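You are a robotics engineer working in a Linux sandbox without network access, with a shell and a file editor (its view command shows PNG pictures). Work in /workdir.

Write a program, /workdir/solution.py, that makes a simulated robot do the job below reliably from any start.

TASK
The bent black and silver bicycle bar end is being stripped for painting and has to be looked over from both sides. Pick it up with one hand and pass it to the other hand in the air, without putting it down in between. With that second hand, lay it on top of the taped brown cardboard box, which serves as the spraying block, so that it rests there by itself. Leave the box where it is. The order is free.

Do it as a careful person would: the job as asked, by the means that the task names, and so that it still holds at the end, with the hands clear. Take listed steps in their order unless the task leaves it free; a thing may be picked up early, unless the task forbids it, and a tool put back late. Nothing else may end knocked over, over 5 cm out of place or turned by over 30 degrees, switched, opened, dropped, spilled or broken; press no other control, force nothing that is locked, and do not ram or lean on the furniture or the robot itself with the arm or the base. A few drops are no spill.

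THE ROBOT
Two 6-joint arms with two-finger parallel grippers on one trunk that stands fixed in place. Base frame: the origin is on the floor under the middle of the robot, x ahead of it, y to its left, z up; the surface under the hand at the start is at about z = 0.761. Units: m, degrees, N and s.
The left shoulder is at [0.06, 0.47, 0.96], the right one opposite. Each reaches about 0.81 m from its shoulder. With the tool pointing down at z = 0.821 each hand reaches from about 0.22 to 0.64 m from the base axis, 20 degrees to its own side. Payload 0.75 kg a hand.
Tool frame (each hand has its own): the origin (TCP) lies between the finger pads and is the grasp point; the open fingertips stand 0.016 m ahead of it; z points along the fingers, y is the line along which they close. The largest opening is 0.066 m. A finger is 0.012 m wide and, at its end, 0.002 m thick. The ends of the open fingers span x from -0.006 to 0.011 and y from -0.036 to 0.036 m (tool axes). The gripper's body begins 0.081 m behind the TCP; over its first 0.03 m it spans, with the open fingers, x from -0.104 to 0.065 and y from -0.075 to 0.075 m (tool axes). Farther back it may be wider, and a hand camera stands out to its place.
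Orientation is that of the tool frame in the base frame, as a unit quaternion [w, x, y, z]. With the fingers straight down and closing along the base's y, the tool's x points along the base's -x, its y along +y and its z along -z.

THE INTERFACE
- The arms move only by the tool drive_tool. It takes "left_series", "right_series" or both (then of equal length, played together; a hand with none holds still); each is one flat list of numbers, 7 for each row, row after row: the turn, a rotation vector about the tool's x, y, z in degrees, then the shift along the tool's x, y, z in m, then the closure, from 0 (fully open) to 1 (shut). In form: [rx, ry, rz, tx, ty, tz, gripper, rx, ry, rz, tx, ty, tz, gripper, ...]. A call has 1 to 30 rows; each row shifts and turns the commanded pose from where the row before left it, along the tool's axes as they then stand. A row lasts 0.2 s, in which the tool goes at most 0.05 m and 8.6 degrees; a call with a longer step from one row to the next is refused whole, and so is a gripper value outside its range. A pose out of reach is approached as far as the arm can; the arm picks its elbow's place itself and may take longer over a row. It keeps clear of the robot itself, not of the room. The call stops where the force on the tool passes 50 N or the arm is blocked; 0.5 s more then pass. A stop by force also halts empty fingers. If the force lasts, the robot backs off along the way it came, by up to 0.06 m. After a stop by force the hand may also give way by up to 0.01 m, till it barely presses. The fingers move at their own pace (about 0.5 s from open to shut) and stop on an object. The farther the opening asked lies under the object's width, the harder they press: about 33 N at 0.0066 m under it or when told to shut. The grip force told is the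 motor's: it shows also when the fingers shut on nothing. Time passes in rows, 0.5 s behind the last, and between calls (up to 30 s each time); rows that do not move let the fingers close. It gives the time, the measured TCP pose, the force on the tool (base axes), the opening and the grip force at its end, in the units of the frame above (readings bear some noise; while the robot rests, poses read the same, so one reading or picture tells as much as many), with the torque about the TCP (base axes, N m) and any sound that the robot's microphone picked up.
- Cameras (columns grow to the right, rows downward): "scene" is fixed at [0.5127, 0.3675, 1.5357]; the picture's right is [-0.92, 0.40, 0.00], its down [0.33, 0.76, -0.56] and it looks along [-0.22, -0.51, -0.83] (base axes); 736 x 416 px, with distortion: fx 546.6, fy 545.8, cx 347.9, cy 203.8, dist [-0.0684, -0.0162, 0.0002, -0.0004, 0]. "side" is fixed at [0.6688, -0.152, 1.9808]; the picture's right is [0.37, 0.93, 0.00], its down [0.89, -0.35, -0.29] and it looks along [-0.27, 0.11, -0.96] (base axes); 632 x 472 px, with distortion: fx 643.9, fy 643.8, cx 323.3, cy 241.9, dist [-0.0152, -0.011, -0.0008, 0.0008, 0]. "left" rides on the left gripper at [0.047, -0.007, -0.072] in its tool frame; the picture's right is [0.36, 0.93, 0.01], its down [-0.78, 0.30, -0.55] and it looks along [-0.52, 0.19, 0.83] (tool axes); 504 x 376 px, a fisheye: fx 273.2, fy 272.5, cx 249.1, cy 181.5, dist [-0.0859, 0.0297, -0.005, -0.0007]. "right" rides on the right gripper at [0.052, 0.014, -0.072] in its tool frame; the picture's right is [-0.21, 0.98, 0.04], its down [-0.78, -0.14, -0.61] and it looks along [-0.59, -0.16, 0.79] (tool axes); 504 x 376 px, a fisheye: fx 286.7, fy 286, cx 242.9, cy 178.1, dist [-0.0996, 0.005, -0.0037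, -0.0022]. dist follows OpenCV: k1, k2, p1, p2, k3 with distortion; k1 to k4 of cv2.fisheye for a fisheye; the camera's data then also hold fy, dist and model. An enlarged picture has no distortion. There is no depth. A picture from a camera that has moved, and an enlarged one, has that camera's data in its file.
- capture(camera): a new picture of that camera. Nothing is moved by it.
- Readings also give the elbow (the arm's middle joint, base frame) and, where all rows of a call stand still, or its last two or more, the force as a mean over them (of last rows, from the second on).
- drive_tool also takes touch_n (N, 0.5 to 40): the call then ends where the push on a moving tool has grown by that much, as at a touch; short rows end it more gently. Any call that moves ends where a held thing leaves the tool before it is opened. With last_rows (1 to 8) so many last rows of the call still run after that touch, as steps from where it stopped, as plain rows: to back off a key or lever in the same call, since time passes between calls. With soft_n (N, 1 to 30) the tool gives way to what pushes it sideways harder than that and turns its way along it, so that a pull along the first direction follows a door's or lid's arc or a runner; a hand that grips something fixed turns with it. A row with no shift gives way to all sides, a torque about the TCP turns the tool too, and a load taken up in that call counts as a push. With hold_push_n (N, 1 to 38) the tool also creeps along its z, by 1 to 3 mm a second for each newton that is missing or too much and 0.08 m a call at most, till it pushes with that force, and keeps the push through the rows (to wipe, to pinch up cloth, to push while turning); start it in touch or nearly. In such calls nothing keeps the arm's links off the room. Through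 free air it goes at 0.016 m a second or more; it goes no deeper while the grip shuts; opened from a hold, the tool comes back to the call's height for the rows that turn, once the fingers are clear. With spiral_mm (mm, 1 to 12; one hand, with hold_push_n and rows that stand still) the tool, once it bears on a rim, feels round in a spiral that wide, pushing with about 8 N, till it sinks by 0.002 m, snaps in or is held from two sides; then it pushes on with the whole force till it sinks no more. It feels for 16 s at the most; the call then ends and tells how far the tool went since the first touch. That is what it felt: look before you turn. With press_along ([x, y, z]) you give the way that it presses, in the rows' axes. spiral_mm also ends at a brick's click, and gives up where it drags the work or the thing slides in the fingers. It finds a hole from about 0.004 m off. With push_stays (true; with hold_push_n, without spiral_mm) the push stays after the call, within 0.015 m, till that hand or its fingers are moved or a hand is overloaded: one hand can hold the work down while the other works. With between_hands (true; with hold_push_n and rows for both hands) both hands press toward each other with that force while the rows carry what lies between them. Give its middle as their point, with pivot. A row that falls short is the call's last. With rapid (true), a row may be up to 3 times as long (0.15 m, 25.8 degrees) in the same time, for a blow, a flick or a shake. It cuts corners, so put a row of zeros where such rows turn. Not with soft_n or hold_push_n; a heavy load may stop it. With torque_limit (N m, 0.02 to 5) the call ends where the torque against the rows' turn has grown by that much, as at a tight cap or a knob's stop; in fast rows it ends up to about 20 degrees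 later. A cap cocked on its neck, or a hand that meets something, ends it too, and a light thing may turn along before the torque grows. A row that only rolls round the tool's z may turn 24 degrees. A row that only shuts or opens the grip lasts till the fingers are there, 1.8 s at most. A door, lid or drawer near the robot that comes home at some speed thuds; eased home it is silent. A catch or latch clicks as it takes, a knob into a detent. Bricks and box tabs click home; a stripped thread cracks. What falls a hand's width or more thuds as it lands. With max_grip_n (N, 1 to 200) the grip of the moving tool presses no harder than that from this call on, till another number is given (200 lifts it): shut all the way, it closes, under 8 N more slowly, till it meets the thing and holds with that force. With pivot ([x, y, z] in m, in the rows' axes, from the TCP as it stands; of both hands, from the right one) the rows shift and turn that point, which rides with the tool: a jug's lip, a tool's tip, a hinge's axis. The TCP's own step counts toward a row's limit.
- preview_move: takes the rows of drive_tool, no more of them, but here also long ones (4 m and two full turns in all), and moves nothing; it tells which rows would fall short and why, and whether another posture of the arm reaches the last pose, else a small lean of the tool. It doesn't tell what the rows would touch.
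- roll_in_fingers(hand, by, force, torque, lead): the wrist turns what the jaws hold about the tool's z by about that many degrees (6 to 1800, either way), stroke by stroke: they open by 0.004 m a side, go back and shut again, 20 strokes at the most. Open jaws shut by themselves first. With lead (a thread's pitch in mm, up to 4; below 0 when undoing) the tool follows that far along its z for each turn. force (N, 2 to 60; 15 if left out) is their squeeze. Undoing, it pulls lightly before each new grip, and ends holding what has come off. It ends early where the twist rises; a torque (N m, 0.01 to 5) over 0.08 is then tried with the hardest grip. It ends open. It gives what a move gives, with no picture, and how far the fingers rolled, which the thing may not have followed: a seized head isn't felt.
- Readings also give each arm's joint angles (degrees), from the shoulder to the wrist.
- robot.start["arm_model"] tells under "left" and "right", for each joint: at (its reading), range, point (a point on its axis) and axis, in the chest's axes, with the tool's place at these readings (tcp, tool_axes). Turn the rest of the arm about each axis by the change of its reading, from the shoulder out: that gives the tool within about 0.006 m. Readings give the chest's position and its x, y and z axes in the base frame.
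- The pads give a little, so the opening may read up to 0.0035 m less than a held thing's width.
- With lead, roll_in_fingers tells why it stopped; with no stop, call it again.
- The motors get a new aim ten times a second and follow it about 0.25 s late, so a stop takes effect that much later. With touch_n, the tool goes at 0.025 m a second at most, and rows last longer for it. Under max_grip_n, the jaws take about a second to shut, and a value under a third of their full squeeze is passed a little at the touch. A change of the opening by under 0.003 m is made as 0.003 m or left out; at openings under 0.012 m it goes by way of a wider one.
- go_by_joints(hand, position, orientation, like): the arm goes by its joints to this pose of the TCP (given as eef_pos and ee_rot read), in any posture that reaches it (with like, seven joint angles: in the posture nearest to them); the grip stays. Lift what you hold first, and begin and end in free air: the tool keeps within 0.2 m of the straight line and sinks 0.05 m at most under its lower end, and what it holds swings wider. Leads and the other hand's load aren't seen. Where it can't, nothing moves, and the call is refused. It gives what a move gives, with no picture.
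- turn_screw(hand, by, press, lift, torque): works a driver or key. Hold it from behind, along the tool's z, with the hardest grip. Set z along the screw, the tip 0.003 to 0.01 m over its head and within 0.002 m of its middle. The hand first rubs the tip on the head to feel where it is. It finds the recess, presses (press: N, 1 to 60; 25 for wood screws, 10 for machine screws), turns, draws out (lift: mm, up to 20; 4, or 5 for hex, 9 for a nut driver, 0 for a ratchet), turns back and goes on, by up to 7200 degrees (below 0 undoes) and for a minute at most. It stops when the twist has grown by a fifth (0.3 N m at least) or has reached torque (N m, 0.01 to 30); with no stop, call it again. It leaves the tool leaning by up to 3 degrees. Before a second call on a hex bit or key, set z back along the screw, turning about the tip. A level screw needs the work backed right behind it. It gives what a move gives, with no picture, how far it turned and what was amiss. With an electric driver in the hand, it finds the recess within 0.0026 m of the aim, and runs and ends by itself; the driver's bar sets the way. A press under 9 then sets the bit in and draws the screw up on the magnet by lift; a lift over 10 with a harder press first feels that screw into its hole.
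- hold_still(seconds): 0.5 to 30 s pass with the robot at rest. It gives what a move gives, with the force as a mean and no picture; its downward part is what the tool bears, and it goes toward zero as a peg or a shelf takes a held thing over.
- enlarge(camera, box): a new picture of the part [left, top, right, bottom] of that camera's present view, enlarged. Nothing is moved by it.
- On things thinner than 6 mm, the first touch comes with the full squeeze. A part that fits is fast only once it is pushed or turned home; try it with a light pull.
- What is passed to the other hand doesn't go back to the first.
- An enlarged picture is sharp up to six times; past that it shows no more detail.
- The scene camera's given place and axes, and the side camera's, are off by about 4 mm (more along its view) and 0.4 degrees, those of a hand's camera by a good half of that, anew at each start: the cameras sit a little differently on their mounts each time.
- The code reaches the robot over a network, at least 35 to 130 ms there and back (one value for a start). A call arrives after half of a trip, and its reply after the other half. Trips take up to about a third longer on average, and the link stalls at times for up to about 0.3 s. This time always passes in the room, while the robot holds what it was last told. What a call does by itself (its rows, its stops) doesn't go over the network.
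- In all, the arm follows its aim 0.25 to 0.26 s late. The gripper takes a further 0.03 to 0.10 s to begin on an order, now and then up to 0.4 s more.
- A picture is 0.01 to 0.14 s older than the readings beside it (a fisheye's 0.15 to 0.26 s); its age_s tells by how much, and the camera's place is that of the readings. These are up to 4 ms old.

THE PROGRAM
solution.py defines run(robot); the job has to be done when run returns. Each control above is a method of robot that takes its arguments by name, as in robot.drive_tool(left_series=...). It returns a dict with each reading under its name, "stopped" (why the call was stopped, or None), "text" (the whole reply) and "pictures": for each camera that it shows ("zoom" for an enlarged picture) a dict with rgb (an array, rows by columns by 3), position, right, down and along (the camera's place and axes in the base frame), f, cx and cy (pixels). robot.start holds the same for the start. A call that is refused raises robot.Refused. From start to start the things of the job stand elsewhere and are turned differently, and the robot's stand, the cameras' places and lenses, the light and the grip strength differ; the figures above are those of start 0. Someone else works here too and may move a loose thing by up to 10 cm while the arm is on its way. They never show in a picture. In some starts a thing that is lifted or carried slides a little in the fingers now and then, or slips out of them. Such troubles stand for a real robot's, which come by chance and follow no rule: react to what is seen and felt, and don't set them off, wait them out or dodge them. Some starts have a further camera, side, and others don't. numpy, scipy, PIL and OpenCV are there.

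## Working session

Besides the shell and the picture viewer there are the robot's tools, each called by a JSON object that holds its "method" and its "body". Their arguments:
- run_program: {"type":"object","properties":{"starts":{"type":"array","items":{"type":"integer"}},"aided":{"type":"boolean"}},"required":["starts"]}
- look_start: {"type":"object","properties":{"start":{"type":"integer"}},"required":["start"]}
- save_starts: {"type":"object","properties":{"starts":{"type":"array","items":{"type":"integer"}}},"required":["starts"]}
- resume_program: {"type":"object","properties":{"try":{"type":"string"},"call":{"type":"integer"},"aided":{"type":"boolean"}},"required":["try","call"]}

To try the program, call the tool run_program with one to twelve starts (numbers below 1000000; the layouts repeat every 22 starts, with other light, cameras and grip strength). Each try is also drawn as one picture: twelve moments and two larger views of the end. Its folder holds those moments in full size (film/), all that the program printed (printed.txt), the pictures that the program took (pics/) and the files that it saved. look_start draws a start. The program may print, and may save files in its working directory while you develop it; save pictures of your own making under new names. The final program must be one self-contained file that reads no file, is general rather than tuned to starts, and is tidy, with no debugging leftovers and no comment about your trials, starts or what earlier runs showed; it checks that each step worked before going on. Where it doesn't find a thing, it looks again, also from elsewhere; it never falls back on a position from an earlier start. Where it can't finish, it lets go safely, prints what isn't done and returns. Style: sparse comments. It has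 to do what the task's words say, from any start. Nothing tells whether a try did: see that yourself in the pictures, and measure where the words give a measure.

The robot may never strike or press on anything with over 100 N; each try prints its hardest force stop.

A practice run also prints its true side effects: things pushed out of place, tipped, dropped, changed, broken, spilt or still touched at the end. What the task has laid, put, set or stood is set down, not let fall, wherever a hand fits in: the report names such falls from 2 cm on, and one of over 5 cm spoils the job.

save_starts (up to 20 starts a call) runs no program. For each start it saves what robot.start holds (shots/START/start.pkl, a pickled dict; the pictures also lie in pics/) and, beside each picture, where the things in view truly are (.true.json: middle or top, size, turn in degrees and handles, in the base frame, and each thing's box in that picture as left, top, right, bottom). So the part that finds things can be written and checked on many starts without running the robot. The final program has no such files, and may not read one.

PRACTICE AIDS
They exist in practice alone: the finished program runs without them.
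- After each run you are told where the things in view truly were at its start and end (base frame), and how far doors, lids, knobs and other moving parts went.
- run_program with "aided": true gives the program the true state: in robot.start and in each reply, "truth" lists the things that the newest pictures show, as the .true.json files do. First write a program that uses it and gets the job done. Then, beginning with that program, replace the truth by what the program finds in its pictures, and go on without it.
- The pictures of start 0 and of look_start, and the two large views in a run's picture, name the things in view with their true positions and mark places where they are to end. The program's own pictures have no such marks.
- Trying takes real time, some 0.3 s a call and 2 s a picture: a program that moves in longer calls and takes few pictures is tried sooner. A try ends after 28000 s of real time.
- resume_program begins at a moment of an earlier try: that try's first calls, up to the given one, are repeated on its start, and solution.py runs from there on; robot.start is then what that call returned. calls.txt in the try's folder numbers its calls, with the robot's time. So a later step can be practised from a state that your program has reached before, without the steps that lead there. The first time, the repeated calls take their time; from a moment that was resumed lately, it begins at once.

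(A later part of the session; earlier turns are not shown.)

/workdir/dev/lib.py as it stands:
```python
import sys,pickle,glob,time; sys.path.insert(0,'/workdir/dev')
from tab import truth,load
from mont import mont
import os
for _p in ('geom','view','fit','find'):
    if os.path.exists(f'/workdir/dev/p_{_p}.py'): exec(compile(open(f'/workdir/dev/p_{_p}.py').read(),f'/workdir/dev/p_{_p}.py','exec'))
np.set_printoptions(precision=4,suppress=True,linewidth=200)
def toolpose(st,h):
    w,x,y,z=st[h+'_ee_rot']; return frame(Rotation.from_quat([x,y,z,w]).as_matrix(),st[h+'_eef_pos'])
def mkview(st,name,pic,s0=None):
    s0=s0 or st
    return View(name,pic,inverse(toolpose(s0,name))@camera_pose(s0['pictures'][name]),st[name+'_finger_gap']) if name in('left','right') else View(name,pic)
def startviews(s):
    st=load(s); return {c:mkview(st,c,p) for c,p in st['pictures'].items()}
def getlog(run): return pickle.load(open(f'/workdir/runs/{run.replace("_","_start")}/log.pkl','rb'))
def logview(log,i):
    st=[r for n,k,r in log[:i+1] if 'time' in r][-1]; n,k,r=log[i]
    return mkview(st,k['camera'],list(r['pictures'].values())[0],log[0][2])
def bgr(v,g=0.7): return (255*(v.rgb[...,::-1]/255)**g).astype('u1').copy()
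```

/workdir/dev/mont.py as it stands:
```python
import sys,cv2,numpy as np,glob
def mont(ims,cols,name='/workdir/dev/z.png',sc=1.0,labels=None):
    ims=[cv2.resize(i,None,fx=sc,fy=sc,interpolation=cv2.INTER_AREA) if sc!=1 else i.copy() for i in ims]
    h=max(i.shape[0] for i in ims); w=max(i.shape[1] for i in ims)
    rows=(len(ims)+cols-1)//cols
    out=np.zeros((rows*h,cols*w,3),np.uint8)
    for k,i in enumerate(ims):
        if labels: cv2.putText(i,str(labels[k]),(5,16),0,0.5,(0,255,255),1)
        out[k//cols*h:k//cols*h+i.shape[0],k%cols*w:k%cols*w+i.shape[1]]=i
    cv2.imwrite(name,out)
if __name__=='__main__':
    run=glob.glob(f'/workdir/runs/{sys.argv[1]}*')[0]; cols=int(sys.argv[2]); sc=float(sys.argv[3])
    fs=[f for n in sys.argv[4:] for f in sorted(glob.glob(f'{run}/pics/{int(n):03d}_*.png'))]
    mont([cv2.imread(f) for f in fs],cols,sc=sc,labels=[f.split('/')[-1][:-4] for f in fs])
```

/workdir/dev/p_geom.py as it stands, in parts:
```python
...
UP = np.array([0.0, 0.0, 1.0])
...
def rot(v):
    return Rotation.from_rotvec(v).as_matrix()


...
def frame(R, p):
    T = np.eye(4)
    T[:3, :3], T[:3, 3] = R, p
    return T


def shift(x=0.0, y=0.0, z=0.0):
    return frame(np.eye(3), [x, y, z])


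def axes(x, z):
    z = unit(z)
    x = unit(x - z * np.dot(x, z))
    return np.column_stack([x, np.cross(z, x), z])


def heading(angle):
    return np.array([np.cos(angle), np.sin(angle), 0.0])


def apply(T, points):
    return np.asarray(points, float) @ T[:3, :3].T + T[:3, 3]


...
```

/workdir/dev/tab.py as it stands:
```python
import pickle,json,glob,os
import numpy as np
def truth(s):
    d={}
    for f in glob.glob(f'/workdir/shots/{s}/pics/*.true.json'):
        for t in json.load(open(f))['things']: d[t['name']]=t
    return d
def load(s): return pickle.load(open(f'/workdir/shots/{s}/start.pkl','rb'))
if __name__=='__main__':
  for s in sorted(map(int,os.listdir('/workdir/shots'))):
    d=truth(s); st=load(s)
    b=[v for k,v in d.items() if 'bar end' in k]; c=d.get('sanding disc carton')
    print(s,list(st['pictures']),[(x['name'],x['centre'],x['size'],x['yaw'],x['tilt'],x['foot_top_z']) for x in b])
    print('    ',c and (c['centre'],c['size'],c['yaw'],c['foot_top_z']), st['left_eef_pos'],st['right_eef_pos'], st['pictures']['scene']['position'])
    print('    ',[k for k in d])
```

View /workdir/dev/z.png

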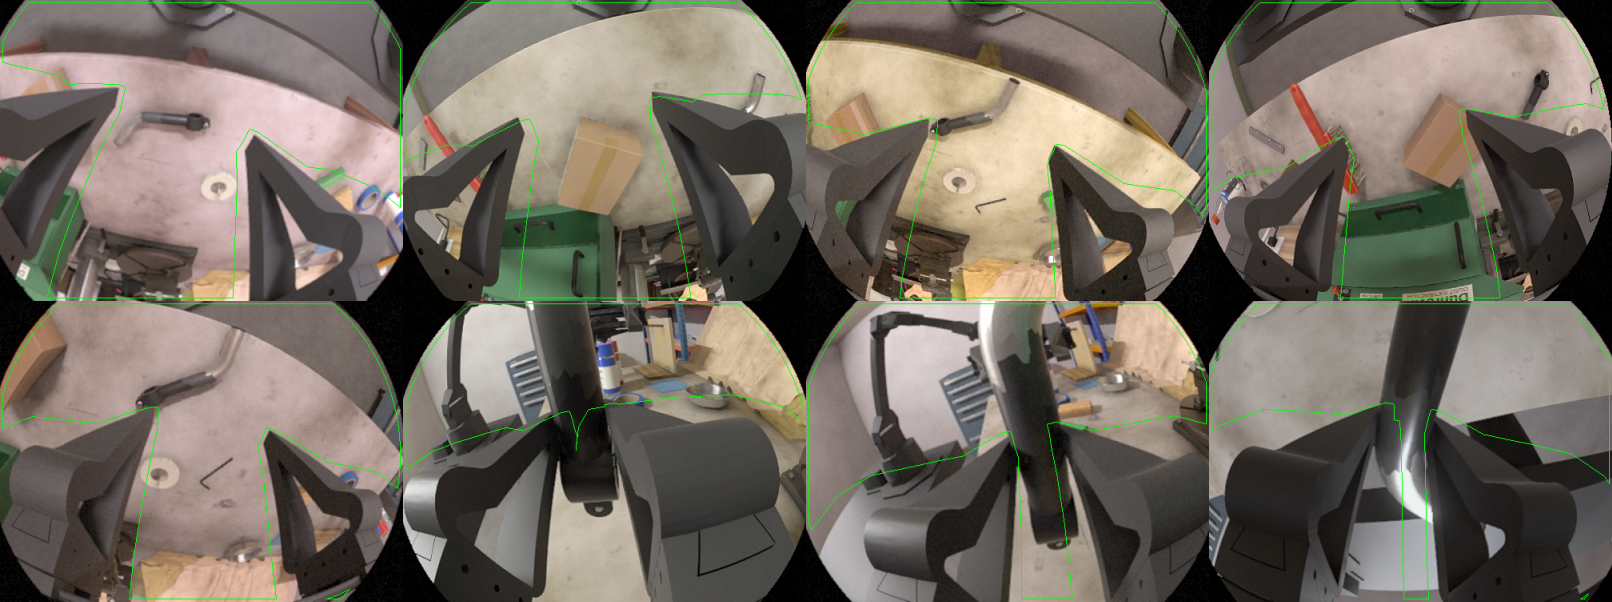

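{"method": "run_program", "body": {"starts": [0,1,2,7,8,11,16,19], "aided": true}}

```text
start 0: the program ran to its end; ended at 77 s after 87 calls; force stops 0; side effects: left bar end was dropped, not set down; picture: runs/008_start0/film.png
truly, at the start (base frame, m): left bar end middle [0.436, 0.071, 0.775], turned -78.0 degrees; sanding disc carton middle [0.45, -0.161, 0.798], turned -146.0 degrees; hand brush middle [0.497, -0.395, 0.8], turned 6.0 degrees; pinch bolt middle [0.39, 0.153, 0.782], turned -78.0 degrees; filter door middle [0.698, -0.275, 0.963], turned to 0.0 degrees (shut 0.0, open 110.0); extractor switch middle [0.694, -0.395, 1.05], turned to -0.0 degrees (shut 0.0, open 50.0); filter cartridge middle [0.758, -0.277, 0.943], turned -84.0 degrees; dust drawer middle [0.738, -0.279, 0.833], slid to 0.0 (shut 0.0, open 0.09); polishing mop middle [0.541, 0.233, 0.784], turned -115.0 degrees; steel plate middle [0.561, -0.573, 0.763], turned -75.0 degrees
truly, at the end (base frame, m): left bar end middle [0.398, 0.139, 0.775], turned 153.0 degrees; sanding disc carton middle [0.461, -0.171, 0.798], turned -144.0 degrees; pinch bolt middle [0.491, 0.123, 0.782], turned 153.0 degrees; polishing mop middle [0.541, 0.233, 0.784], turned -115.0 degrees; hand brush middle [0.497, -0.395, 0.8], turned 6.0 degrees; filter door middle [0.698, -0.275, 0.963], turned to 0.0 degrees (shut 0.0, open 110.0); hex key middle [0.55, 0.366, 0.763], turned -36.0 degrees; filter cartridge middle [0.758, -0.277, 0.943], turned -84.0 degrees; extractor switch middle [0.694, -0.395, 1.05], turned to -0.0 degrees (shut 0.0, open 50.0); dust drawer middle [0.738, -0.279, 0.833], slid to 0.0 (shut 0.0, open 0.09); table vice screw middle [0.875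, 0.169, 0.952], turned to 0.0 degrees (shut -634.0, open 2336.0); bar of polishing compound middle [0.444, 0.518, 0.773], turned -43.0 degrees
truly, parts that move: filter door turns from 0 (shut) to 110 (open) degrees: 0 at the start, 0 to 0 on the way, 0 at the end; extractor switch turns from 0 (shut) to 50 (open) degrees: -0 at the start, -0 to -0 on the way, -0 at the end; dust drawer slides from 0 (shut) to 90 (open) mm: 0 at the start, 0 to 0 on the way, 0 at the end; table crank turns from 0 (shut) to 8000 (open) degrees: -0 at the start, -0 to -0 on the way, -0 at the end; table vice screw turns from -634 (shut) to 2336 (open) degrees: 0 at the start, 0 to 0 on the way, 0 at the end
   look 85 [0.398, 0.139, 0.775] 153.0 4

start 1: the program ran to its end; ended at 84 s after 85 calls; force stops 0; side effects: left bar end tipped; picture: runs/008_start1/film.png
truly, at the start (base frame, m): left bar end middle [0.448, 0.142, 0.778], turned 114.0 degrees; sanding disc carton middle [0.536, -0.153, 0.799], turned -29.0 degrees; hex key middle [0.573, 0.195, 0.766], turned -113.0 degrees; bar of polishing compound middle [0.529, 0.334, 0.776], turned -22.0 degrees; polishing mop middle [0.638, 0.117, 0.786], turned -83.0 degrees; filter door middle [0.658, -0.318, 0.965], turned to 0.0 degrees (shut 0.0, open 110.0); hand brush middle [0.457, -0.438, 0.802], turned 6.0 degrees; filter cartridge middle [0.718, -0.319, 0.945], turned -84.0 degrees
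truly, at the end (base frame, m): left bar end middle [0.536, -0.168, 0.85], turned -9.0 degrees; sanding disc carton middle [0.536, -0.153, 0.799], turned -29.0 degrees; pinch bolt middle [0.452, -0.125, 0.851], turned -9.0 degrees; filter door middle [0.658, -0.318, 0.965], turned to -0.0 degrees (shut 0.0, open 110.0); filter cartridge middle [0.718, -0.319, 0.945], turned -84.0 degrees; hex key middle [0.573, 0.195, 0.766], turned -113.0 degrees; bar of polishing compound middle [0.529, 0.334, 0.776], turned -22.0 degrees; dust drawer middle [0.697, -0.322, 0.835], slid to 0.0 (shut 0.0, open 0.09); table crank middle [0.798, -0.074, 0.818], turned to -0.0 degrees (shut 0.0, open 8000.0); polishing mop middle [0.638, 0.117, 0.786], turned -83.0 degrees; hand brush middle [0.457, -0.438, 0.802], turned 6.0 degrees; extractor switch middle [0.655, -0.437, 1.052], turned to -0.0 degrees (shut 0.0, open 50.0); sanding block middle [0.566, 0.466, 0.778], turned 8.0 degrees; table vice screw middle [0.833, 0.127, 0.955], turned to 0.0 degrees (shut -634.0, open 2336.0); thin alloy rod middle [0.816, -0.192, 1.209], turned -84.0 degrees; dark red tube middle [0.812, -0.21, 1.21], turned -84.0 degrees
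truly, parts that move: filter door turns from 0 (shut) to 110 (open) degrees: 0 at the start, 0 to 0 on the way, -0 at the end; extractor switch turns from 0 (shut) to 50 (open) degrees: -0 at the start, -0 to -0 on the way, -0 at the end; dust drawer slides from 0 (shut) to 90 (open) mm: 0 at the start, 0 to 0 on the way, 0 at the end; table crank turns from 0 (shut) to 8000 (open) degrees: -0 at the start, -0 to -0 on the way, -0 at the end; table vice screw turns from -634 (shut) to 2336 (open) degrees: 0 at the start, 0 to 0 on the way, 0 at the end
   look 83 [0.536, -0.168, 0.85] -9.0 176

start 2: the program ran to its end; ended at 81 s after 88 calls; force stops 0; side effects: left bar end tipped; picture: runs/008_start2/film.png
truly, at the start (base frame, m): left bar end middle [0.464, 0.149, 0.775], turned -48.0 degrees; sanding disc carton middle [0.317, -0.055, 0.795], turned 95.0 degrees; filter door middle [0.559, -0.209, 0.963], turned to 0.0 degrees (shut 0.0, open 110.0); pinch bolt middle [0.382, 0.196, 0.782], turned -48.0 degrees; extractor switch middle [0.541, -0.327, 1.05], turned to -0.0 degrees (shut 0.0, open 50.0); hand brush middle [0.345, -0.303, 0.8], turned -1.0 degrees; filter cartridge middle [0.619, -0.218, 0.943], turned -91.0 degrees; dust drawer middle [0.598, -0.218, 0.833], slid to 0.0 (shut 0.0, open 0.09); polishing mop middle [0.512, 0.312, 0.784], turned -150.0 degrees; dark red tube middle [0.726, -0.122, 1.208], turned -91.0 degrees; hex key middle [0.499, 0.413, 0.764], turned -33.0 degrees; thin alloy rod middle [0.732, -0.105, 1.207], turned -91.0 degrees
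truly, at the end (base frame, m): left bar end middle [0.303, -0.069, 0.843], turned -65.0 degrees; sanding disc carton middle [0.317, -0.055, 0.795], turned 95.0 degrees; pinch bolt middle [0.29, 0.025, 0.844], turned -65.0 degrees; filter door middle [0.559, -0.209, 0.963], turned to 0.0 degrees (shut 0.0, open 110.0); polishing mop middle [0.512, 0.312, 0.784], turned -150.0 degrees; hand brush middle [0.345, -0.303, 0.8], turned -1.0 degrees; filter cartridge middle [0.619, -0.218, 0.943], turned -91.0 degrees; dust drawer middle [0.598, -0.218, 0.833], slid to 0.0 (shut 0.0, open 0.09); hex key middle [0.499, 0.413, 0.764], turned -33.0 degrees; extractor switch middle [0.541, -0.327, 1.05], turned to -0.0 degrees (shut 0.0, open 50.0); table crank middle [0.729, 0.015, 0.816], turned to -0.0 degrees (shut 0.0, open 8000.0); table vice screw middle [0.789, 0.21, 0.953], turned to 0.0 degrees (shut -634.0, open 2336.0)
truly, parts that move: filter door turns from 0 (shut) to 110 (open) degrees: 0 at the start, 0 to 0 on the way, 0 at the end; extractor switch turns from 0 (shut) to 50 (open) degrees: -0 at the start, -0 to -0 on the way, -0 at the end; dust drawer slides from 0 (shut) to 90 (open) mm: 0 at the start, 0 to 0 on the way, 0 at the end; table crank turns from 0 (shut) to 8000 (open) degrees: -0 at the start, -0 to -0 on the way, -0 at the end; table vice screw turns from -634 (shut) to 2336 (open) degrees: 0 at the start, 0 to 0 on the way, 0 at the end; drill table slides from 0 (shut) to 200 (open) mm: -0 at the start, -0 to -0 on the way, -0 at the end; table vice jaw slides from -7 (shut) to 26 (open) mm: 0 at the start, 0 to 0 on the way, 0 at the end
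   look 86 [0.303, -0.069, 0.843] -65.0 176

start 7: the program ran to its end; ended at 7 s after 9 calls; force stops 0; side effects: none; picture: runs/008_start7/film.png
truly, at the start (base frame, m): left bar end middle [0.499, 0.032, 0.782], turned 126.0 degrees; sanding disc carton middle [0.492, -0.382, 0.8], turned -165.0 degrees; filter door middle [0.668, -0.475, 0.969], turned to 0.0 degrees (shut 0.0, open 110.0); hand brush middle [0.455, -0.574, 0.806], turned 0.0 degrees; extractor switch middle [0.652, -0.594, 1.056], turned to -0.0 degrees (shut 0.0, open 50.0); pinch bolt middle [0.575, -0.023, 0.788], turned 126.0 degrees; dust drawer middle [0.707, -0.483, 0.839], slid to 0.0 (shut 0.0, open 0.09)
truly, at the end (base frame, m): left bar end middle [0.499, 0.032, 0.782], turned 126.0 degrees; sanding disc carton middle [0.492, -0.382, 0.8], turned -165.0 degrees; filter door middle [0.668, -0.475, 0.969], turned to 0.0 degrees (shut 0.0, open 110.0); pinch bolt middle [0.575, -0.023, 0.788], turned 126.0 degrees; polishing mop middle [0.663, -0.042, 0.79], turned -74.0 degrees; dust drawer middle [0.707, -0.483, 0.839], slid to 0.0 (shut 0.0, open 0.09); hand brush middle [0.455, -0.574, 0.806], turned 0.0 degrees; extractor switch middle [0.652, -0.594, 1.056], turned to -0.0 degrees (shut 0.0, open 50.0); table crank middle [0.833, -0.248, 0.822], turned to -0.0 degrees (shut 0.0, open 8000.0); thin alloy rod middle [0.838, -0.367, 1.213], turned -90.0 degrees; dark red tube middle [0.833, -0.384, 1.214], turned -90.0 degrees; steel tube middle [0.829, -0.411, 1.215], turned -90.0 degrees
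truly, parts that move: filter door turns from 0 (shut) to 110 (open) degrees: 0 at the start, 0 to 0 on the way, 0 at the end; extractor switch turns from 0 (shut) to 50 (open) degrees: -0 at the start, -0 to -0 on the way, -0 at the end; dust drawer slides from 0 (shut) to 90 (open) mm: 0 at the start, 0 to 0 on the way, 0 at the end; table crank turns from 0 (shut) to 8000 (open) degrees: -0 at the start, -0 to -0 on the way, -0 at the end
Traceback (most recent call last):
  File "solution.py", line 290, in run
    with contextlib.redirect_stdout(_o): _run(_L)
                                         ~~~~^^^^
  File "solution.py", line 270, in run
    def run(robot): Job(robot).do()
                    ~~~~~~~~~~~~~^^
  File "solution.py", line 237, in do
    s.go(L,shift(z=0.14)@G@shift(x=0.02),'above'); s.look('left')
    ~~~~^^^^^^^^^^^^^^^^^^^^^^^^^^^^^^^^^^^^^^^^^
  File "solution.py", line 206, in go
    a.move(G,**k); a.settle(G); s.rep(a,tag)
    ~~~~~~^^^^^^^
  File "solution.py", line 155, in move
    raise Failure(f"the {self.name} hand can't reach {np.round(goal[:3, 3], 3)}")
<run_path>.Failure: the left hand can't reach [0.525 0.047 0.925]

   look 7 [0.499, 0.032, 0.782] 126.0 4

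start 8: the program ran to its end; ended at 8 s after 10 calls; force stops 0; side effects: none; picture: runs/008_start8/film.png
truly, at the start (base frame, m): left bar end middle [0.495, 0.095, 0.772], turned -29.0 degrees; sanding disc carton middle [0.378, -0.116, 0.794], turned -162.0 degrees; pinch bolt middle [0.402, 0.114, 0.779], turned -29.0 degrees; hand brush middle [0.381, -0.243, 0.797], turned -4.0 degrees; filter door middle [0.6, -0.159, 0.96], turned to 0.0 degrees (shut 0.0, open 110.0); extractor switch middle [0.576, -0.276, 1.047], turned to -0.0 degrees (shut 0.0, open 50.0); polishing mop middle [0.543, 0.271, 0.781], turned -93.0 degrees; dust drawer middle [0.638, -0.169, 0.83], slid to 0.0 (shut 0.0, open 0.09)
truly, at the end (base frame, m): left bar end middle [0.495, 0.095, 0.772], turned -29.0 degrees; sanding disc carton middle [0.378, -0.116, 0.794], turned -162.0 degrees; hand brush middle [0.381, -0.243, 0.797], turned -4.0 degrees; filter door middle [0.6, -0.159, 0.96], turned to 0.0 degrees (shut 0.0, open 110.0); extractor switch middle [0.576, -0.276, 1.047], turned to -0.0 degrees (shut 0.0, open 50.0); dust drawer middle [0.638, -0.169, 0.83], slid to 0.0 (shut 0.0, open 0.09); pinch bolt middle [0.402, 0.114, 0.779], turned -29.0 degrees; polishing mop middle [0.543, 0.271, 0.781], turned -93.0 degrees; alloy bar middle [0.316, -0.467, 0.762], turned -62.0 degrees; steel plate middle [0.446, -0.513, 0.761], turned -90.0 degrees; hex key middle [0.547, 0.379, 0.761], turned -37.0 degrees; steel tube middle [0.764, -0.105, 1.206], turned -94.0 degrees; dark red tube middle [0.77, -0.079, 1.205], turned -94.0 degrees; drill cord middle [0.806, -0.369, 0.991]; thin alloy rod middle [0.777, -0.062, 1.204], turned -94.0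 degrees
truly, parts that move: filter door turns from 0 (shut) to 110 (open) degrees: 0 at the start, 0 to 0 on the way, 0 at the end; extractor switch turns from 0 (shut) to 50 (open) degrees: -0 at the start, -0 to -0 on the way, -0 at the end; dust drawer slides from 0 (shut) to 90 (open) mm: 0 at the start, 0 to 0 on the way, 0 at the end
Traceback (most recent call last):
  File "solution.py", line 290, in run
    with contextlib.redirect_stdout(_o): _run(_L)
                                         ~~~~^^^^
  File "solution.py", line 270, in run
    def run(robot): Job(robot).do()
                    ~~~~~~~~~~~~~^^
  File "solution.py", line 237, in do
    s.go(L,shift(z=0.14)@G@shift(x=0.02),'above'); s.look('left')
    ~~~~^^^^^^^^^^^^^^^^^^^^^^^^^^^^^^^^^^^^^^^^^
  File "solution.py", line 206, in go
    a.move(G,**k); a.settle(G); s.rep(a,tag)
    ~~~~~~^^^^^^^
  File "solution.py", line 155, in move
    raise Failure(f"the {self.name} hand can't reach {np.round(goal[:3, 3], 3)}")
<run_path>.Failure: the left hand can't reach [0.513 0.051 0.916]

   look 8 [0.495, 0.095, 0.772] -29.0 4

start 11: the program ran to its end; ended at 9 s after 10 calls; force stops 0; side effects: none; picture: runs/008_start11/film.png
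truly, at the start (base frame, m): left bar end middle [0.413, -0.075, 0.78], turned 153.0 degrees; sanding disc carton middle [0.513, -0.284, 0.802], turned -2.0 degrees; pinch bolt middle [0.506, -0.091, 0.786], turned 153.0 degrees; polishing mop middle [0.563, 0.076, 0.788], turned -51.0 degrees; hand brush middle [0.423, -0.499, 0.804], turned -7.0 degrees; filter door middle [0.646, -0.427, 0.967], turned to 0.0 degrees (shut 0.0, open 110.0); hex key middle [0.576, 0.23, 0.768], turned -68.0 degrees; extractor switch middle [0.616, -0.542, 1.055], turned to -0.0 degrees (shut 0.0, open 50.0); filter cartridge middle [0.704, -0.441, 0.947], turned -97.0 degrees; dust drawer middle [0.683, -0.439, 0.837], slid to 0.0 (shut 0.0, open 0.09)
truly, at the end (base frame, m): left bar end middle [0.413, -0.075, 0.78], turned 153.0 degrees; sanding disc carton middle [0.513, -0.284, 0.802], turned -2.0 degrees; filter door middle [0.646, -0.427, 0.967], turned to 0.0 degrees (shut 0.0, open 110.0); hand brush middle [0.423, -0.499, 0.804], turned -7.0 degrees; extractor switch middle [0.616, -0.542, 1.055], turned to -0.0 degrees (shut 0.0, open 50.0); filter cartridge middle [0.704, -0.441, 0.947], turned -97.0 degrees; dust drawer middle [0.683, -0.439, 0.837], slid to 0.0 (shut 0.0, open 0.09); pinch bolt middle [0.506, -0.091, 0.786], turned 153.0 degrees; polishing mop middle [0.563, 0.076, 0.788], turned -51.0 degrees; aluminium angle middle [0.747, -0.429, 1.266], turned -101.0 degrees; hex key middle [0.576, 0.23, 0.768], turned -68.0 degrees; steel tube middle [0.813, -0.382, 1.213], turned -97.0 degrees; table crank middle [0.837, -0.221, 0.82], turned to -0.0 degrees (shut 0.0, open 8000.0); dark red tube middle [0.821, -0.356, 1.212], turned -97.0 degrees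; thin alloy rod middle [0.828, -0.34, 1.212], turned -97.0 degrees
truly, parts that move: filter door turns from 0 (shut) to 110 (open) degrees: 0 at the start, 0 to 0 on the way, 0 at the end; extractor switch turns from 0 (shut) to 50 (open) degrees: -0 at the start, -0 to -0 on the way, -0 at the end; dust drawer slides from 0 (shut) to 90 (open) mm: 0 at the start, 0 to 0 on the way, 0 at the end; table crank turns from 0 (shut) to 8000 (open) degrees: -0 at the start, -0 to -0 on the way, -0 at the end
Traceback (most recent call last):
  File "solution.py", line 290, in run
    with contextlib.redirect_stdout(_o): _run(_L)
                                         ~~~~^^^^
  File "solution.py", line 270, in run
    def run(robot): Job(robot).do()
                    ~~~~~~~~~~~~~^^
  File "solution.py", line 237, in do
    s.go(L,shift(z=0.14)@G@shift(x=0.02),'above'); s.look('left')
    ~~~~^^^^^^^^^^^^^^^^^^^^^^^^^^^^^^^^^^^^^^^^^
  File "solution.py", line 206, in go
    a.move(G,**k); a.settle(G); s.rep(a,tag)
    ~~~~~~^^^^^^^
  File "solution.py", line 155, in move
    raise Failure(f"the {self.name} hand can't reach {np.round(goal[:3, 3], 3)}")
<run_path>.Failure: the left hand can't reach [ 0.429 -0.05   0.923]

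   look 8 [0.413, -0.075, 0.78] 153.0 4

start 16: the program ran to its end; ended at 89 s after 89 calls; force stops 0; side effects: left bar end tipped; picture: runs/008_start16/film.png
truly, at the start (base frame, m): left bar end middle [0.535, 0.276, 0.78], turned -3.0 degrees; sanding disc carton middle [0.476, -0.079, 0.802], turned -162.0 degrees; pinch bolt middle [0.444, 0.253, 0.786], turned -3.0 degrees; polishing mop middle [0.484, 0.397, 0.789], turned -130.0 degrees; hex key middle [0.457, 0.533, 0.768], turned -123.0 degrees; hand brush middle [0.478, -0.249, 0.804], turned 7.0 degrees; filter door middle [0.678, -0.126, 0.967], turned to 0.0 degrees (shut 0.0, open 110.0); extractor switch middle [0.676, -0.245, 1.055], turned to -0.0 degrees (shut 0.0, open 50.0)
truly, at the end (base frame, m): left bar end middle [0.484, -0.083, 0.852], turned 38.0 degrees; sanding disc carton middle [0.476, -0.079, 0.802], turned -162.0 degrees; pinch bolt middle [0.395, -0.116, 0.853], turned 38.0 degrees; hand brush middle [0.478, -0.249, 0.804], turned 7.0 degrees; filter door middle [0.678, -0.126, 0.967], turned to 0.0 degrees (shut 0.0, open 110.0); filter cartridge middle [0.738, -0.127, 0.948], turned -83.0 degrees; extractor switch middle [0.676, -0.245, 1.055], turned to -0.0 degrees (shut 0.0, open 50.0); dust drawer middle [0.718, -0.129, 0.838], slid to 0.0 (shut 0.0, open 0.09); polishing mop middle [0.484, 0.397, 0.789], turned -130.0 degrees; hex key middle [0.457, 0.533, 0.768], turned -123.0 degrees; steel plate middle [0.531, -0.433, 0.768], turned -78.0 degrees; table crank middle [0.816, 0.119, 0.82], turned to -0.0 degrees (shut 0.0, open 8000.0); alloy bar middle [0.442, -0.473, 0.77], turned -86.0 degrees
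truly, parts that move: filter door turns from 0 (shut) to 110 (open) degrees: 0 at the start, 0 to 0 on the way, 0 at the end; extractor switch turns from 0 (shut) to 50 (open) degrees: -0 at the start, -0 to -0 on the way, -0 at the end; dust drawer slides from 0 (shut) to 90 (open) mm: 0 at the start, 0 to 0 on the way, 0 at the end; table vice screw turns from -634 (shut) to 2336 (open) degrees: 0 at the start, 0 to 0 on the way, 0 at the end; table crank turns from 0 (shut) to 8000 (open) degrees: -0 at the start, -0 to -0 on the way, -0 at the end; drill table slides from 0 (shut) to 200 (open) mm: -0 at the start, -0 to -0 on the way, -0 at the end; table vice jaw slides from -7 (shut) to 26 (open) mm: 0 at the start, 0 to 0 on the way, 0 at the end
   look 87 [0.484, -0.083, 0.852] 38.0 176

start 19: the program ran to its end; ended at 78 s after 83 calls; force stops 0; side effects: left bar end tipped; picture: runs/008_start19/film.png
truly, at the start (base frame, m): left bar end middle [0.357, 0.081, 0.769], turned 97.0 degrees; sanding disc carton middle [0.54, -0.356, 0.789], turned -130.0 degrees; filter door middle [0.62, -0.522, 0.957], turned to 0.0 degrees (shut 0.0, open 110.0); hand brush middle [0.401, -0.607, 0.794], turned -4.0 degrees; pinch bolt middle [0.396, -0.005, 0.776], turned 97.0 degrees; filter cartridge middle [0.679, -0.533, 0.937], turned -94.0 degrees; extractor switch middle [0.596, -0.639, 1.044], turned to -0.0 degrees (shut 0.0, open 50.0); dust drawer middle [0.658, -0.532, 0.827], slid to 0.0 (shut 0.0, open 0.09); hex key middle [0.529, 0.178, 0.757], turned -27.0 degrees; table crank middle [0.799, -0.305, 0.81], turned to -0.0 degrees (shut 0.0, open 8000.0); dark red tube middle [0.79, -0.442, 1.202], turned -94.0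 degrees; steel tube middle [0.785, -0.468, 1.202], turned -94.0 degrees; polishing mop middle [0.616, 0.043, 0.778], turned -63.0 degrees; thin alloy rod middle [0.797, -0.425, 1.201], turned -94.0 degrees; bar of polishing compound middle [0.532, 0.294, 0.767], turned -114.0 degrees
truly, at the end (base frame, m): left bar end middle [0.547, -0.365, 0.836], turned 71.0 degrees; sanding disc carton middle [0.542, -0.357, 0.789], turned -129.0 degrees; filter door middle [0.62, -0.522, 0.957], turned to 0.0 degrees (shut 0.0, open 110.0); filter cartridge middle [0.679, -0.533, 0.937], turned -94.0 degrees; dust drawer middle [0.658, -0.532, 0.827], slid to 0.0 (shut 0.0, open 0.09); hand brush middle [0.401, -0.607, 0.794], turned -4.0 degrees; hex key middle [0.529, 0.178, 0.757], turned -27.0 degrees; bar of polishing compound middle [0.532, 0.294, 0.767], turned -114.0 degrees; extractor switch middle [0.596, -0.639, 1.044], turned to -0.0 degrees (shut 0.0, open 50.0); table crank middle [0.799, -0.305, 0.81], turned to -0.0 degrees (shut 0.0, open 8000.0); polishing mop middle [0.616, 0.043, 0.778], turned -63.0 degrees; sanding block middle [0.607, 0.42, 0.77], turned 4.0 degrees; dark red tube middle [0.79, -0.442, 1.202], turned -94.0 degrees; steel tube middle [0.785, -0.468, 1.202], turned -94.0 degrees; thin alloy rod middle [0.797, -0.425, 1.201], turned -94.0 degrees; table vice screw middle [0.868, -0.113, 0.946], turned to 0.0 degrees (shut -634.0, open 2336.0)
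truly, parts that move: filter door turns from 0 (shut) to 110 (open) degrees: 0 at the start, 0 to 0 on the way, 0 at the end; extractor switch turns from 0 (shut) to 50 (open) degrees: -0 at the start, -0 to -0 on the way, -0 at the end; dust drawer slides from 0 (shut) to 90 (open) mm: 0 at the start, 0 to 0 on the way, 0 at the end; table crank turns from 0 (shut) to 8000 (open) degrees: -0 at the start, -0 to -0 on the way, -0 at the end; table vice screw turns from -634 (shut) to 2336 (open) degrees: 0 at the start, 0 to 0 on the way, 0 at the end
   look 81 [0.547, -0.365, 0.836] 71.0 176
```

```bash
cd /workdir; grep -v "^   #.*force" runs/008_start0/out.txt | sed -n '10,34p' | cut -c1-200; grep -h -A2 steps runs/008_start{1,2,16,19}/out.txt | grep -v -E "^--|touch (l|r)" | cut -c1-220; cat > dev/t_hand.py <<'E'
from lib import *
ims=[];lab=[]
for run in ('007_1','007_3','007_5','008_16','008_19','008_2'):
    log=getlog(run); idx=[i for i,(n,k,r) in enumerate(log) if n=='enlarge'][4:6]
    for i in idx[:1] if run not in('007_3','008_16') else idx: ims.append(bgr(logview(log,i),0.5)); lab.append(f'{run} {i}')
mont(ims,4,sc=0.62,labels=lab)
E
cd dev; python3 t_hand.py
```

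```text
   steps 26.7/-2 26.4/-1 26.4/0 26.6/2 26.4/2 25.3/3 23.7/5 23.3/6 20.3/5 16.9/3 14.1/5 10.2/5 7.0/5 5.8/5 1.6/4 -0.7/5 -2.9/7 -2.9/10 -3.0/14
34 touch left [0.4143 0.0448 0.7761] lag [ 1. -3.  3.] F [-6.8, 8.5, 3.5] gap 0.0659 0.2
   bench 0.761 touch-bench 0.015100000000000002
   look 35 [0.436, 0.071, 0.775] -78.0 4
36 grip left [0.4141 0.0447 0.7761] lag [ 1. -3.  3.] F [2.7, -3.3, 2.7] gap 0.0208 33.0
37 lift left [0.4088 0.0496 0.9145] lag [ -2.   1. -25.] F [-0.2, 0.3, -9.4] gap 0.0205 32.7
   look 38 [0.436, 0.07, 0.917] -89.0 7
40 give left [0.4847 0.0586 1.0317] lag [-1. -1.  4.] F [-5.3, 1.2, 3.2] gap 0.0205 32.8
   look 41 [0.522, 0.065, 1.024] -165.0 89
42 standoff right [ 0.4834 -0.052   1.0573] lag [-2. -2.  1.] F [-18.1, -10.3, 1.1] gap 0.0659 0.1
   look 43 [0.522, 0.066, 1.024] -165.0 89
46 close right [0.4853 0.0057 0.9862] lag [-1. -1.  2.] F [-17.0, -11.9, 3.5] gap 0.0659 0.0
   look 47 [0.522, 0.066, 1.024] -165.0 89
48 in right [0.4863 0.0503 0.9845] lag [ 0. -1.  0.] F [-18.3, -15.1, 3.0] gap 0.0659 0.0
   look 50 [0.522, 0.066, 1.024] -166.0 89
51 grip right [0.4904 0.0486 0.984 ] lag [ 4. -3. -0.] F [-10.8, -10.7, 2.6] gap 0.0216 33.3
51  left [0.4839 0.058  1.0316] lag [-2. -2.  3.] F [-5.4, 2.2, 3.1] gap 0.0205 33.0
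   # 52 stopped in row 1 (right hand): the held thing left the tool; the commanded pose is now the measured one thud
52 alone right [0.4878 0.0504 0.9839] lag [ 2. -1. -1.] F [-1.5, -1.3, -0.9] gap 0.0 23.3
53 alone right [0.4878 0.0504 0.9839] lag [ 2. -1. -1.] F [-1.4, -1.0, -0.8] gap 0.0 23.4
   look 54 [0.398, 0.139, 0.775] 153.0 4
55 turned right [ 0.4657 -0.0721  0.9655] lag [ 1. -2.  4.] F [-18.6, -20.1, -7.0] gap 0.0 23.6
   look 56 [0.398, 0.139, 0.775] 153.0 4
58 over right [ 0.4175 -0.181   0.9318] lag [ 2.  1. -4.] F [16.0, 13.7, 1.7] gap 0.0 23.8
   look 59 [0.398, 0.139, 0.775] 153.0 4
   steps 22.8/5 18.8/5 16.4/6 13.3/6 10.5/4 6.8/5 4.6/5 1.7/5 -0.7/7 -1.0/14 -1.1/16
   bench 0.763 touch-bench 0.017299999999999982
   steps 28.9/7 25.8/6 22.8/5 19.4/6 17.0/6 14.4/7 12.1/6 10.3/9 9.6/16 9.4/16
   touch-top 0.02750000000000008
   steps 22.2/4 20.6/5 18.5/7 15.3/5 12.5/5 8.2/5 5.3/6 1.8/6 -0.1/6 -0.2/13 -0.4/14
   bench 0.761 touch-bench 0.017699999999999938
   steps 26.2/4 23.6/5 21.3/6 18.8/5 14.4/5 11.2/5 8.3/5 5.5/5 2.5/5 0.1/6 -0.3/9 -0.7/14
   touch-top 0.017800000000000038
   steps 19.0/2 17.4/5 14.5/4 12.6/5 8.7/4 5.5/4 3.5/5 0.5/4 -1.8/6 -1.8/9 -1.9/12
   bench 0.766 touch-bench 0.016100000000000003
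   steps 26.8/2 23.6/2 21.3/3 19.6/5 15.9/5 13.3/5 10.9/5 9.3/7 7.3/7 5.2/8 3.7/9 2.4/10 1.2/15 0.6/17 0.4/17
   touch-top 0.01860000000000006
   steps 21.0/6 17.8/5 14.3/5 11.8/5 8.7/6 6.1/6 3.5/6 0.3/7 0.3/10 0.3/15
   bench 0.755 touch-bench 0.018199999999999994
   steps 26.6/5 23.8/5 20.3/5 17.4/4 14.8/5 12.6/8 12.3/9 10.2/10 6.6/10 5.3/12 4.8/16 4.2/19
   touch-top 0.02290000000000003
```

View /workdir/dev/z.png

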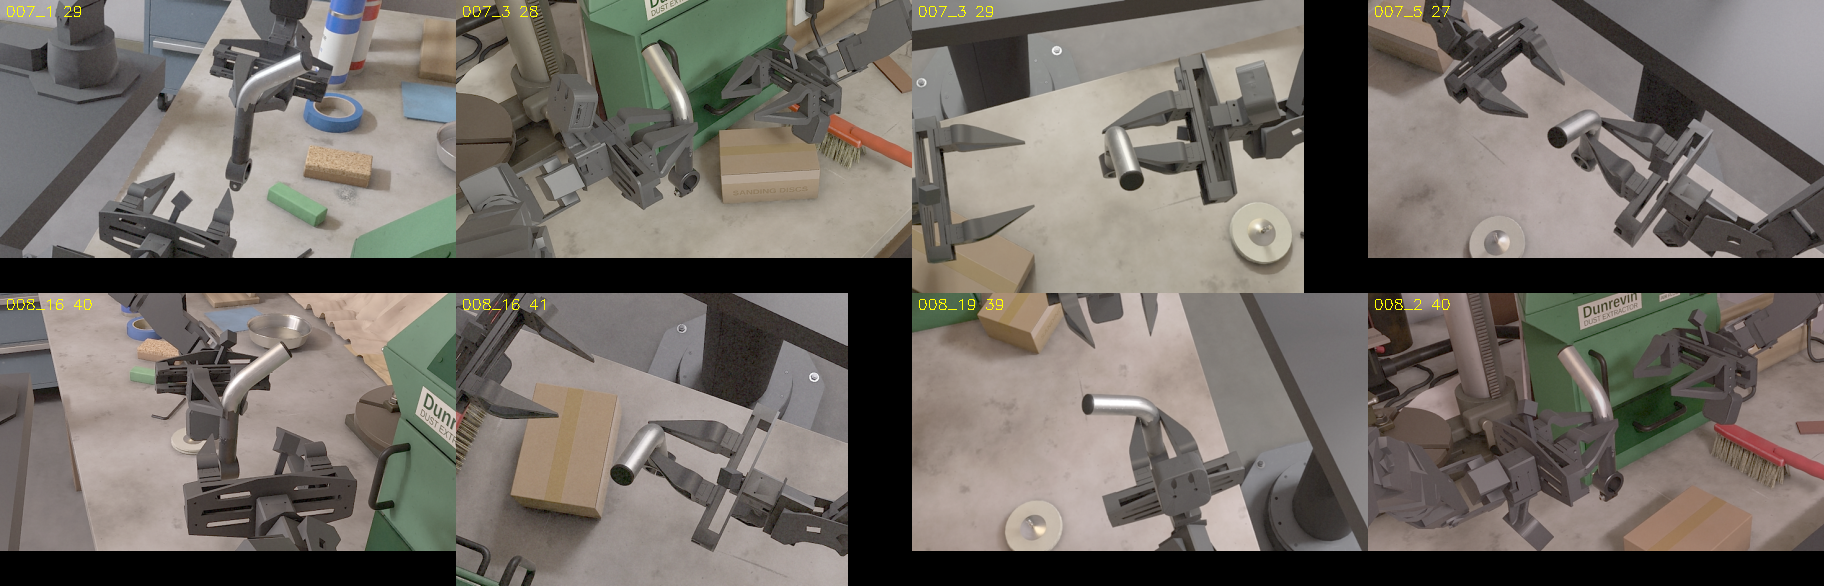

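```bash
cd /workdir/dev; cat > t_v.py <<'E'
from lib import *
from scipy.spatial import cKDTree
def hand(gap):
    g=gap/2
    B=[((-.03,-.075,-.11),(.03,.075,-.081)),((-.035,-.035,-.22),(.035,.035,-.11)),((-.108,-.025,-.14),(-.03,.025,-.081)),((.03,-.028,-.1),(.065,.028,-.066)),((-.025,-g-.025,-.081),(.03,g+.025,-.035)),((-.012,-g-.012,-.035),(.014,g+.012,0))]
    return np.vstack([np.stack(np.meshgrid(*[np.linspace(l,h,int((h-l)/0.006)+2) for l,h in zip(lo,hi)]),-1).reshape(-1,3) for lo,hi in B])
leg=heading(np.radians(55)); corner=np.array([0.114,0,0])
def G(p,x,pitch): return frame(axes(x,-UP)@rot([0,np.radians(pitch),0]),p)
print(G(np.zeros(3),np.array([1.,0,0]),30))
for s,u in ((0.036,0.042),(0.04,0.036),(0.04,0.028),(0.045,0.036)):
  print('s',s,'u',u,' rows ring pitch 0,10,20,30; cols leg pitch')
  for a in (0,10,20,30):
    print([round(1000*cKDTree(apply(G([s,0,0],np.array([1.,0,0]),a),hand(0.055))).query(apply(G(corner+u*leg,-leg,b),hand(0.055)))[0].min()) for b in (0,10,20,30)])
for s in range(22):
    b=truth(s)['left bar end']; ex=heading(np.radians(b['yaw'])); B=frame(axes(ex,UP),b['centre'])@shift(-0.068,-0.0295)
    o=[]
    for p,x in (([0.038,0,0],np.array([1.,0,0])),(corner+0.038*leg,-leg)):
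        P=apply(B,p); X=B[:3,:3]@x
        o.append([round(float(np.linalg.norm((P-X*0.2*np.sin(np.radians(a)))[:2]-[0.06,0.47])),3) for a in (0,18)]+[round(np.degrees(np.arctan2(X[1],X[0])))])
    print(s,o,end=' | ' if s%2==0 else '\n')
E
python3 t_v.py
```

```text
[[ 0.866  0.     0.5    0.   ]
 [ 0.    -1.     0.     0.   ]
 [ 0.5    0.    -0.866  0.   ]
 [ 0.     0.     0.     1.   ]]
s 0.036 u 0.042  rows ring pitch 0,10,20,30; cols leg pitch
[1, 1, 1, 4]
[1, 1, 6, 16]
[5, 12, 19, 28]
[19, 27, 34, 43]
s 0.04 u 0.036  rows ring pitch 0,10,20,30; cols leg pitch
[0, 0, 1, 1]
[1, 1, 2, 8]
[1, 5, 11, 21]
[11, 20, 27, 35]
s 0.04 u 0.028  rows ring pitch 0,10,20,30; cols leg pitch
[0, 1, 1, 1]
[0, 1, 2, 5]
[1, 3, 7, 16]
[5, 15, 22, 31]
s 0.045 u 0.036  rows ring pitch 0,10,20,30; cols leg pitch
[0, 1, 1, 1]
[1, 1, 1, 4]
[1, 3, 7, 16]
[7, 15, 22, 30]
0 [[0.507, 0.455, -78], [0.608, 0.664, 157]] | 1 [[0.548, 0.604, 114], [0.447, 0.392, -11]]
2 [[0.482, 0.421, -48], [0.583, 0.627, -173]] | 3 [[0.464, 0.523, 159], [0.388, 0.386, 34]]
4 [[0.547, 0.489, -71], [0.65, 0.7, 164]] | 5 [[0.564, 0.604, 90], [0.482, 0.42, -35]]
6 [[0.456, 0.506, -178], [0.406, 0.425, 57]] | 7 [[0.655, 0.716, 126], [0.553, 0.511, 1]]
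8 [[0.552, 0.493, -29], [0.641, 0.669, -154]] | 9 [[0.534, 0.594, 118], [0.432, 0.387, -7]]
10 [[0.484, 0.532, 173], [0.44, 0.463, 48]] | 11 [[0.662, 0.718, 153], [0.593, 0.594, 28]]
12 [[0.601, 0.541, -34], [0.689, 0.717, -159]] | 13 [[0.571, 0.516, -71], [0.673, 0.727, 164]]
14 [[0.602, 0.66, 103], [0.5, 0.449, -22]] | 15 [[0.544, 0.604, 121], [0.442, 0.396, -4]]
16 [[0.496, 0.44, -3], [0.577, 0.599, -128]] | 17 [[0.531, 0.59, 160], [0.449, 0.441, 35]]
18 [[0.581, 0.63, 103], [0.487, 0.427, -22]] | 19 [[0.53, 0.584, 97], [0.431, 0.374, -28]]
20 [[0.492, 0.552, 123], [0.39, 0.345, -2]] | 21 [[0.51, 0.572, 131], [0.414, 0.387, 6]]
```

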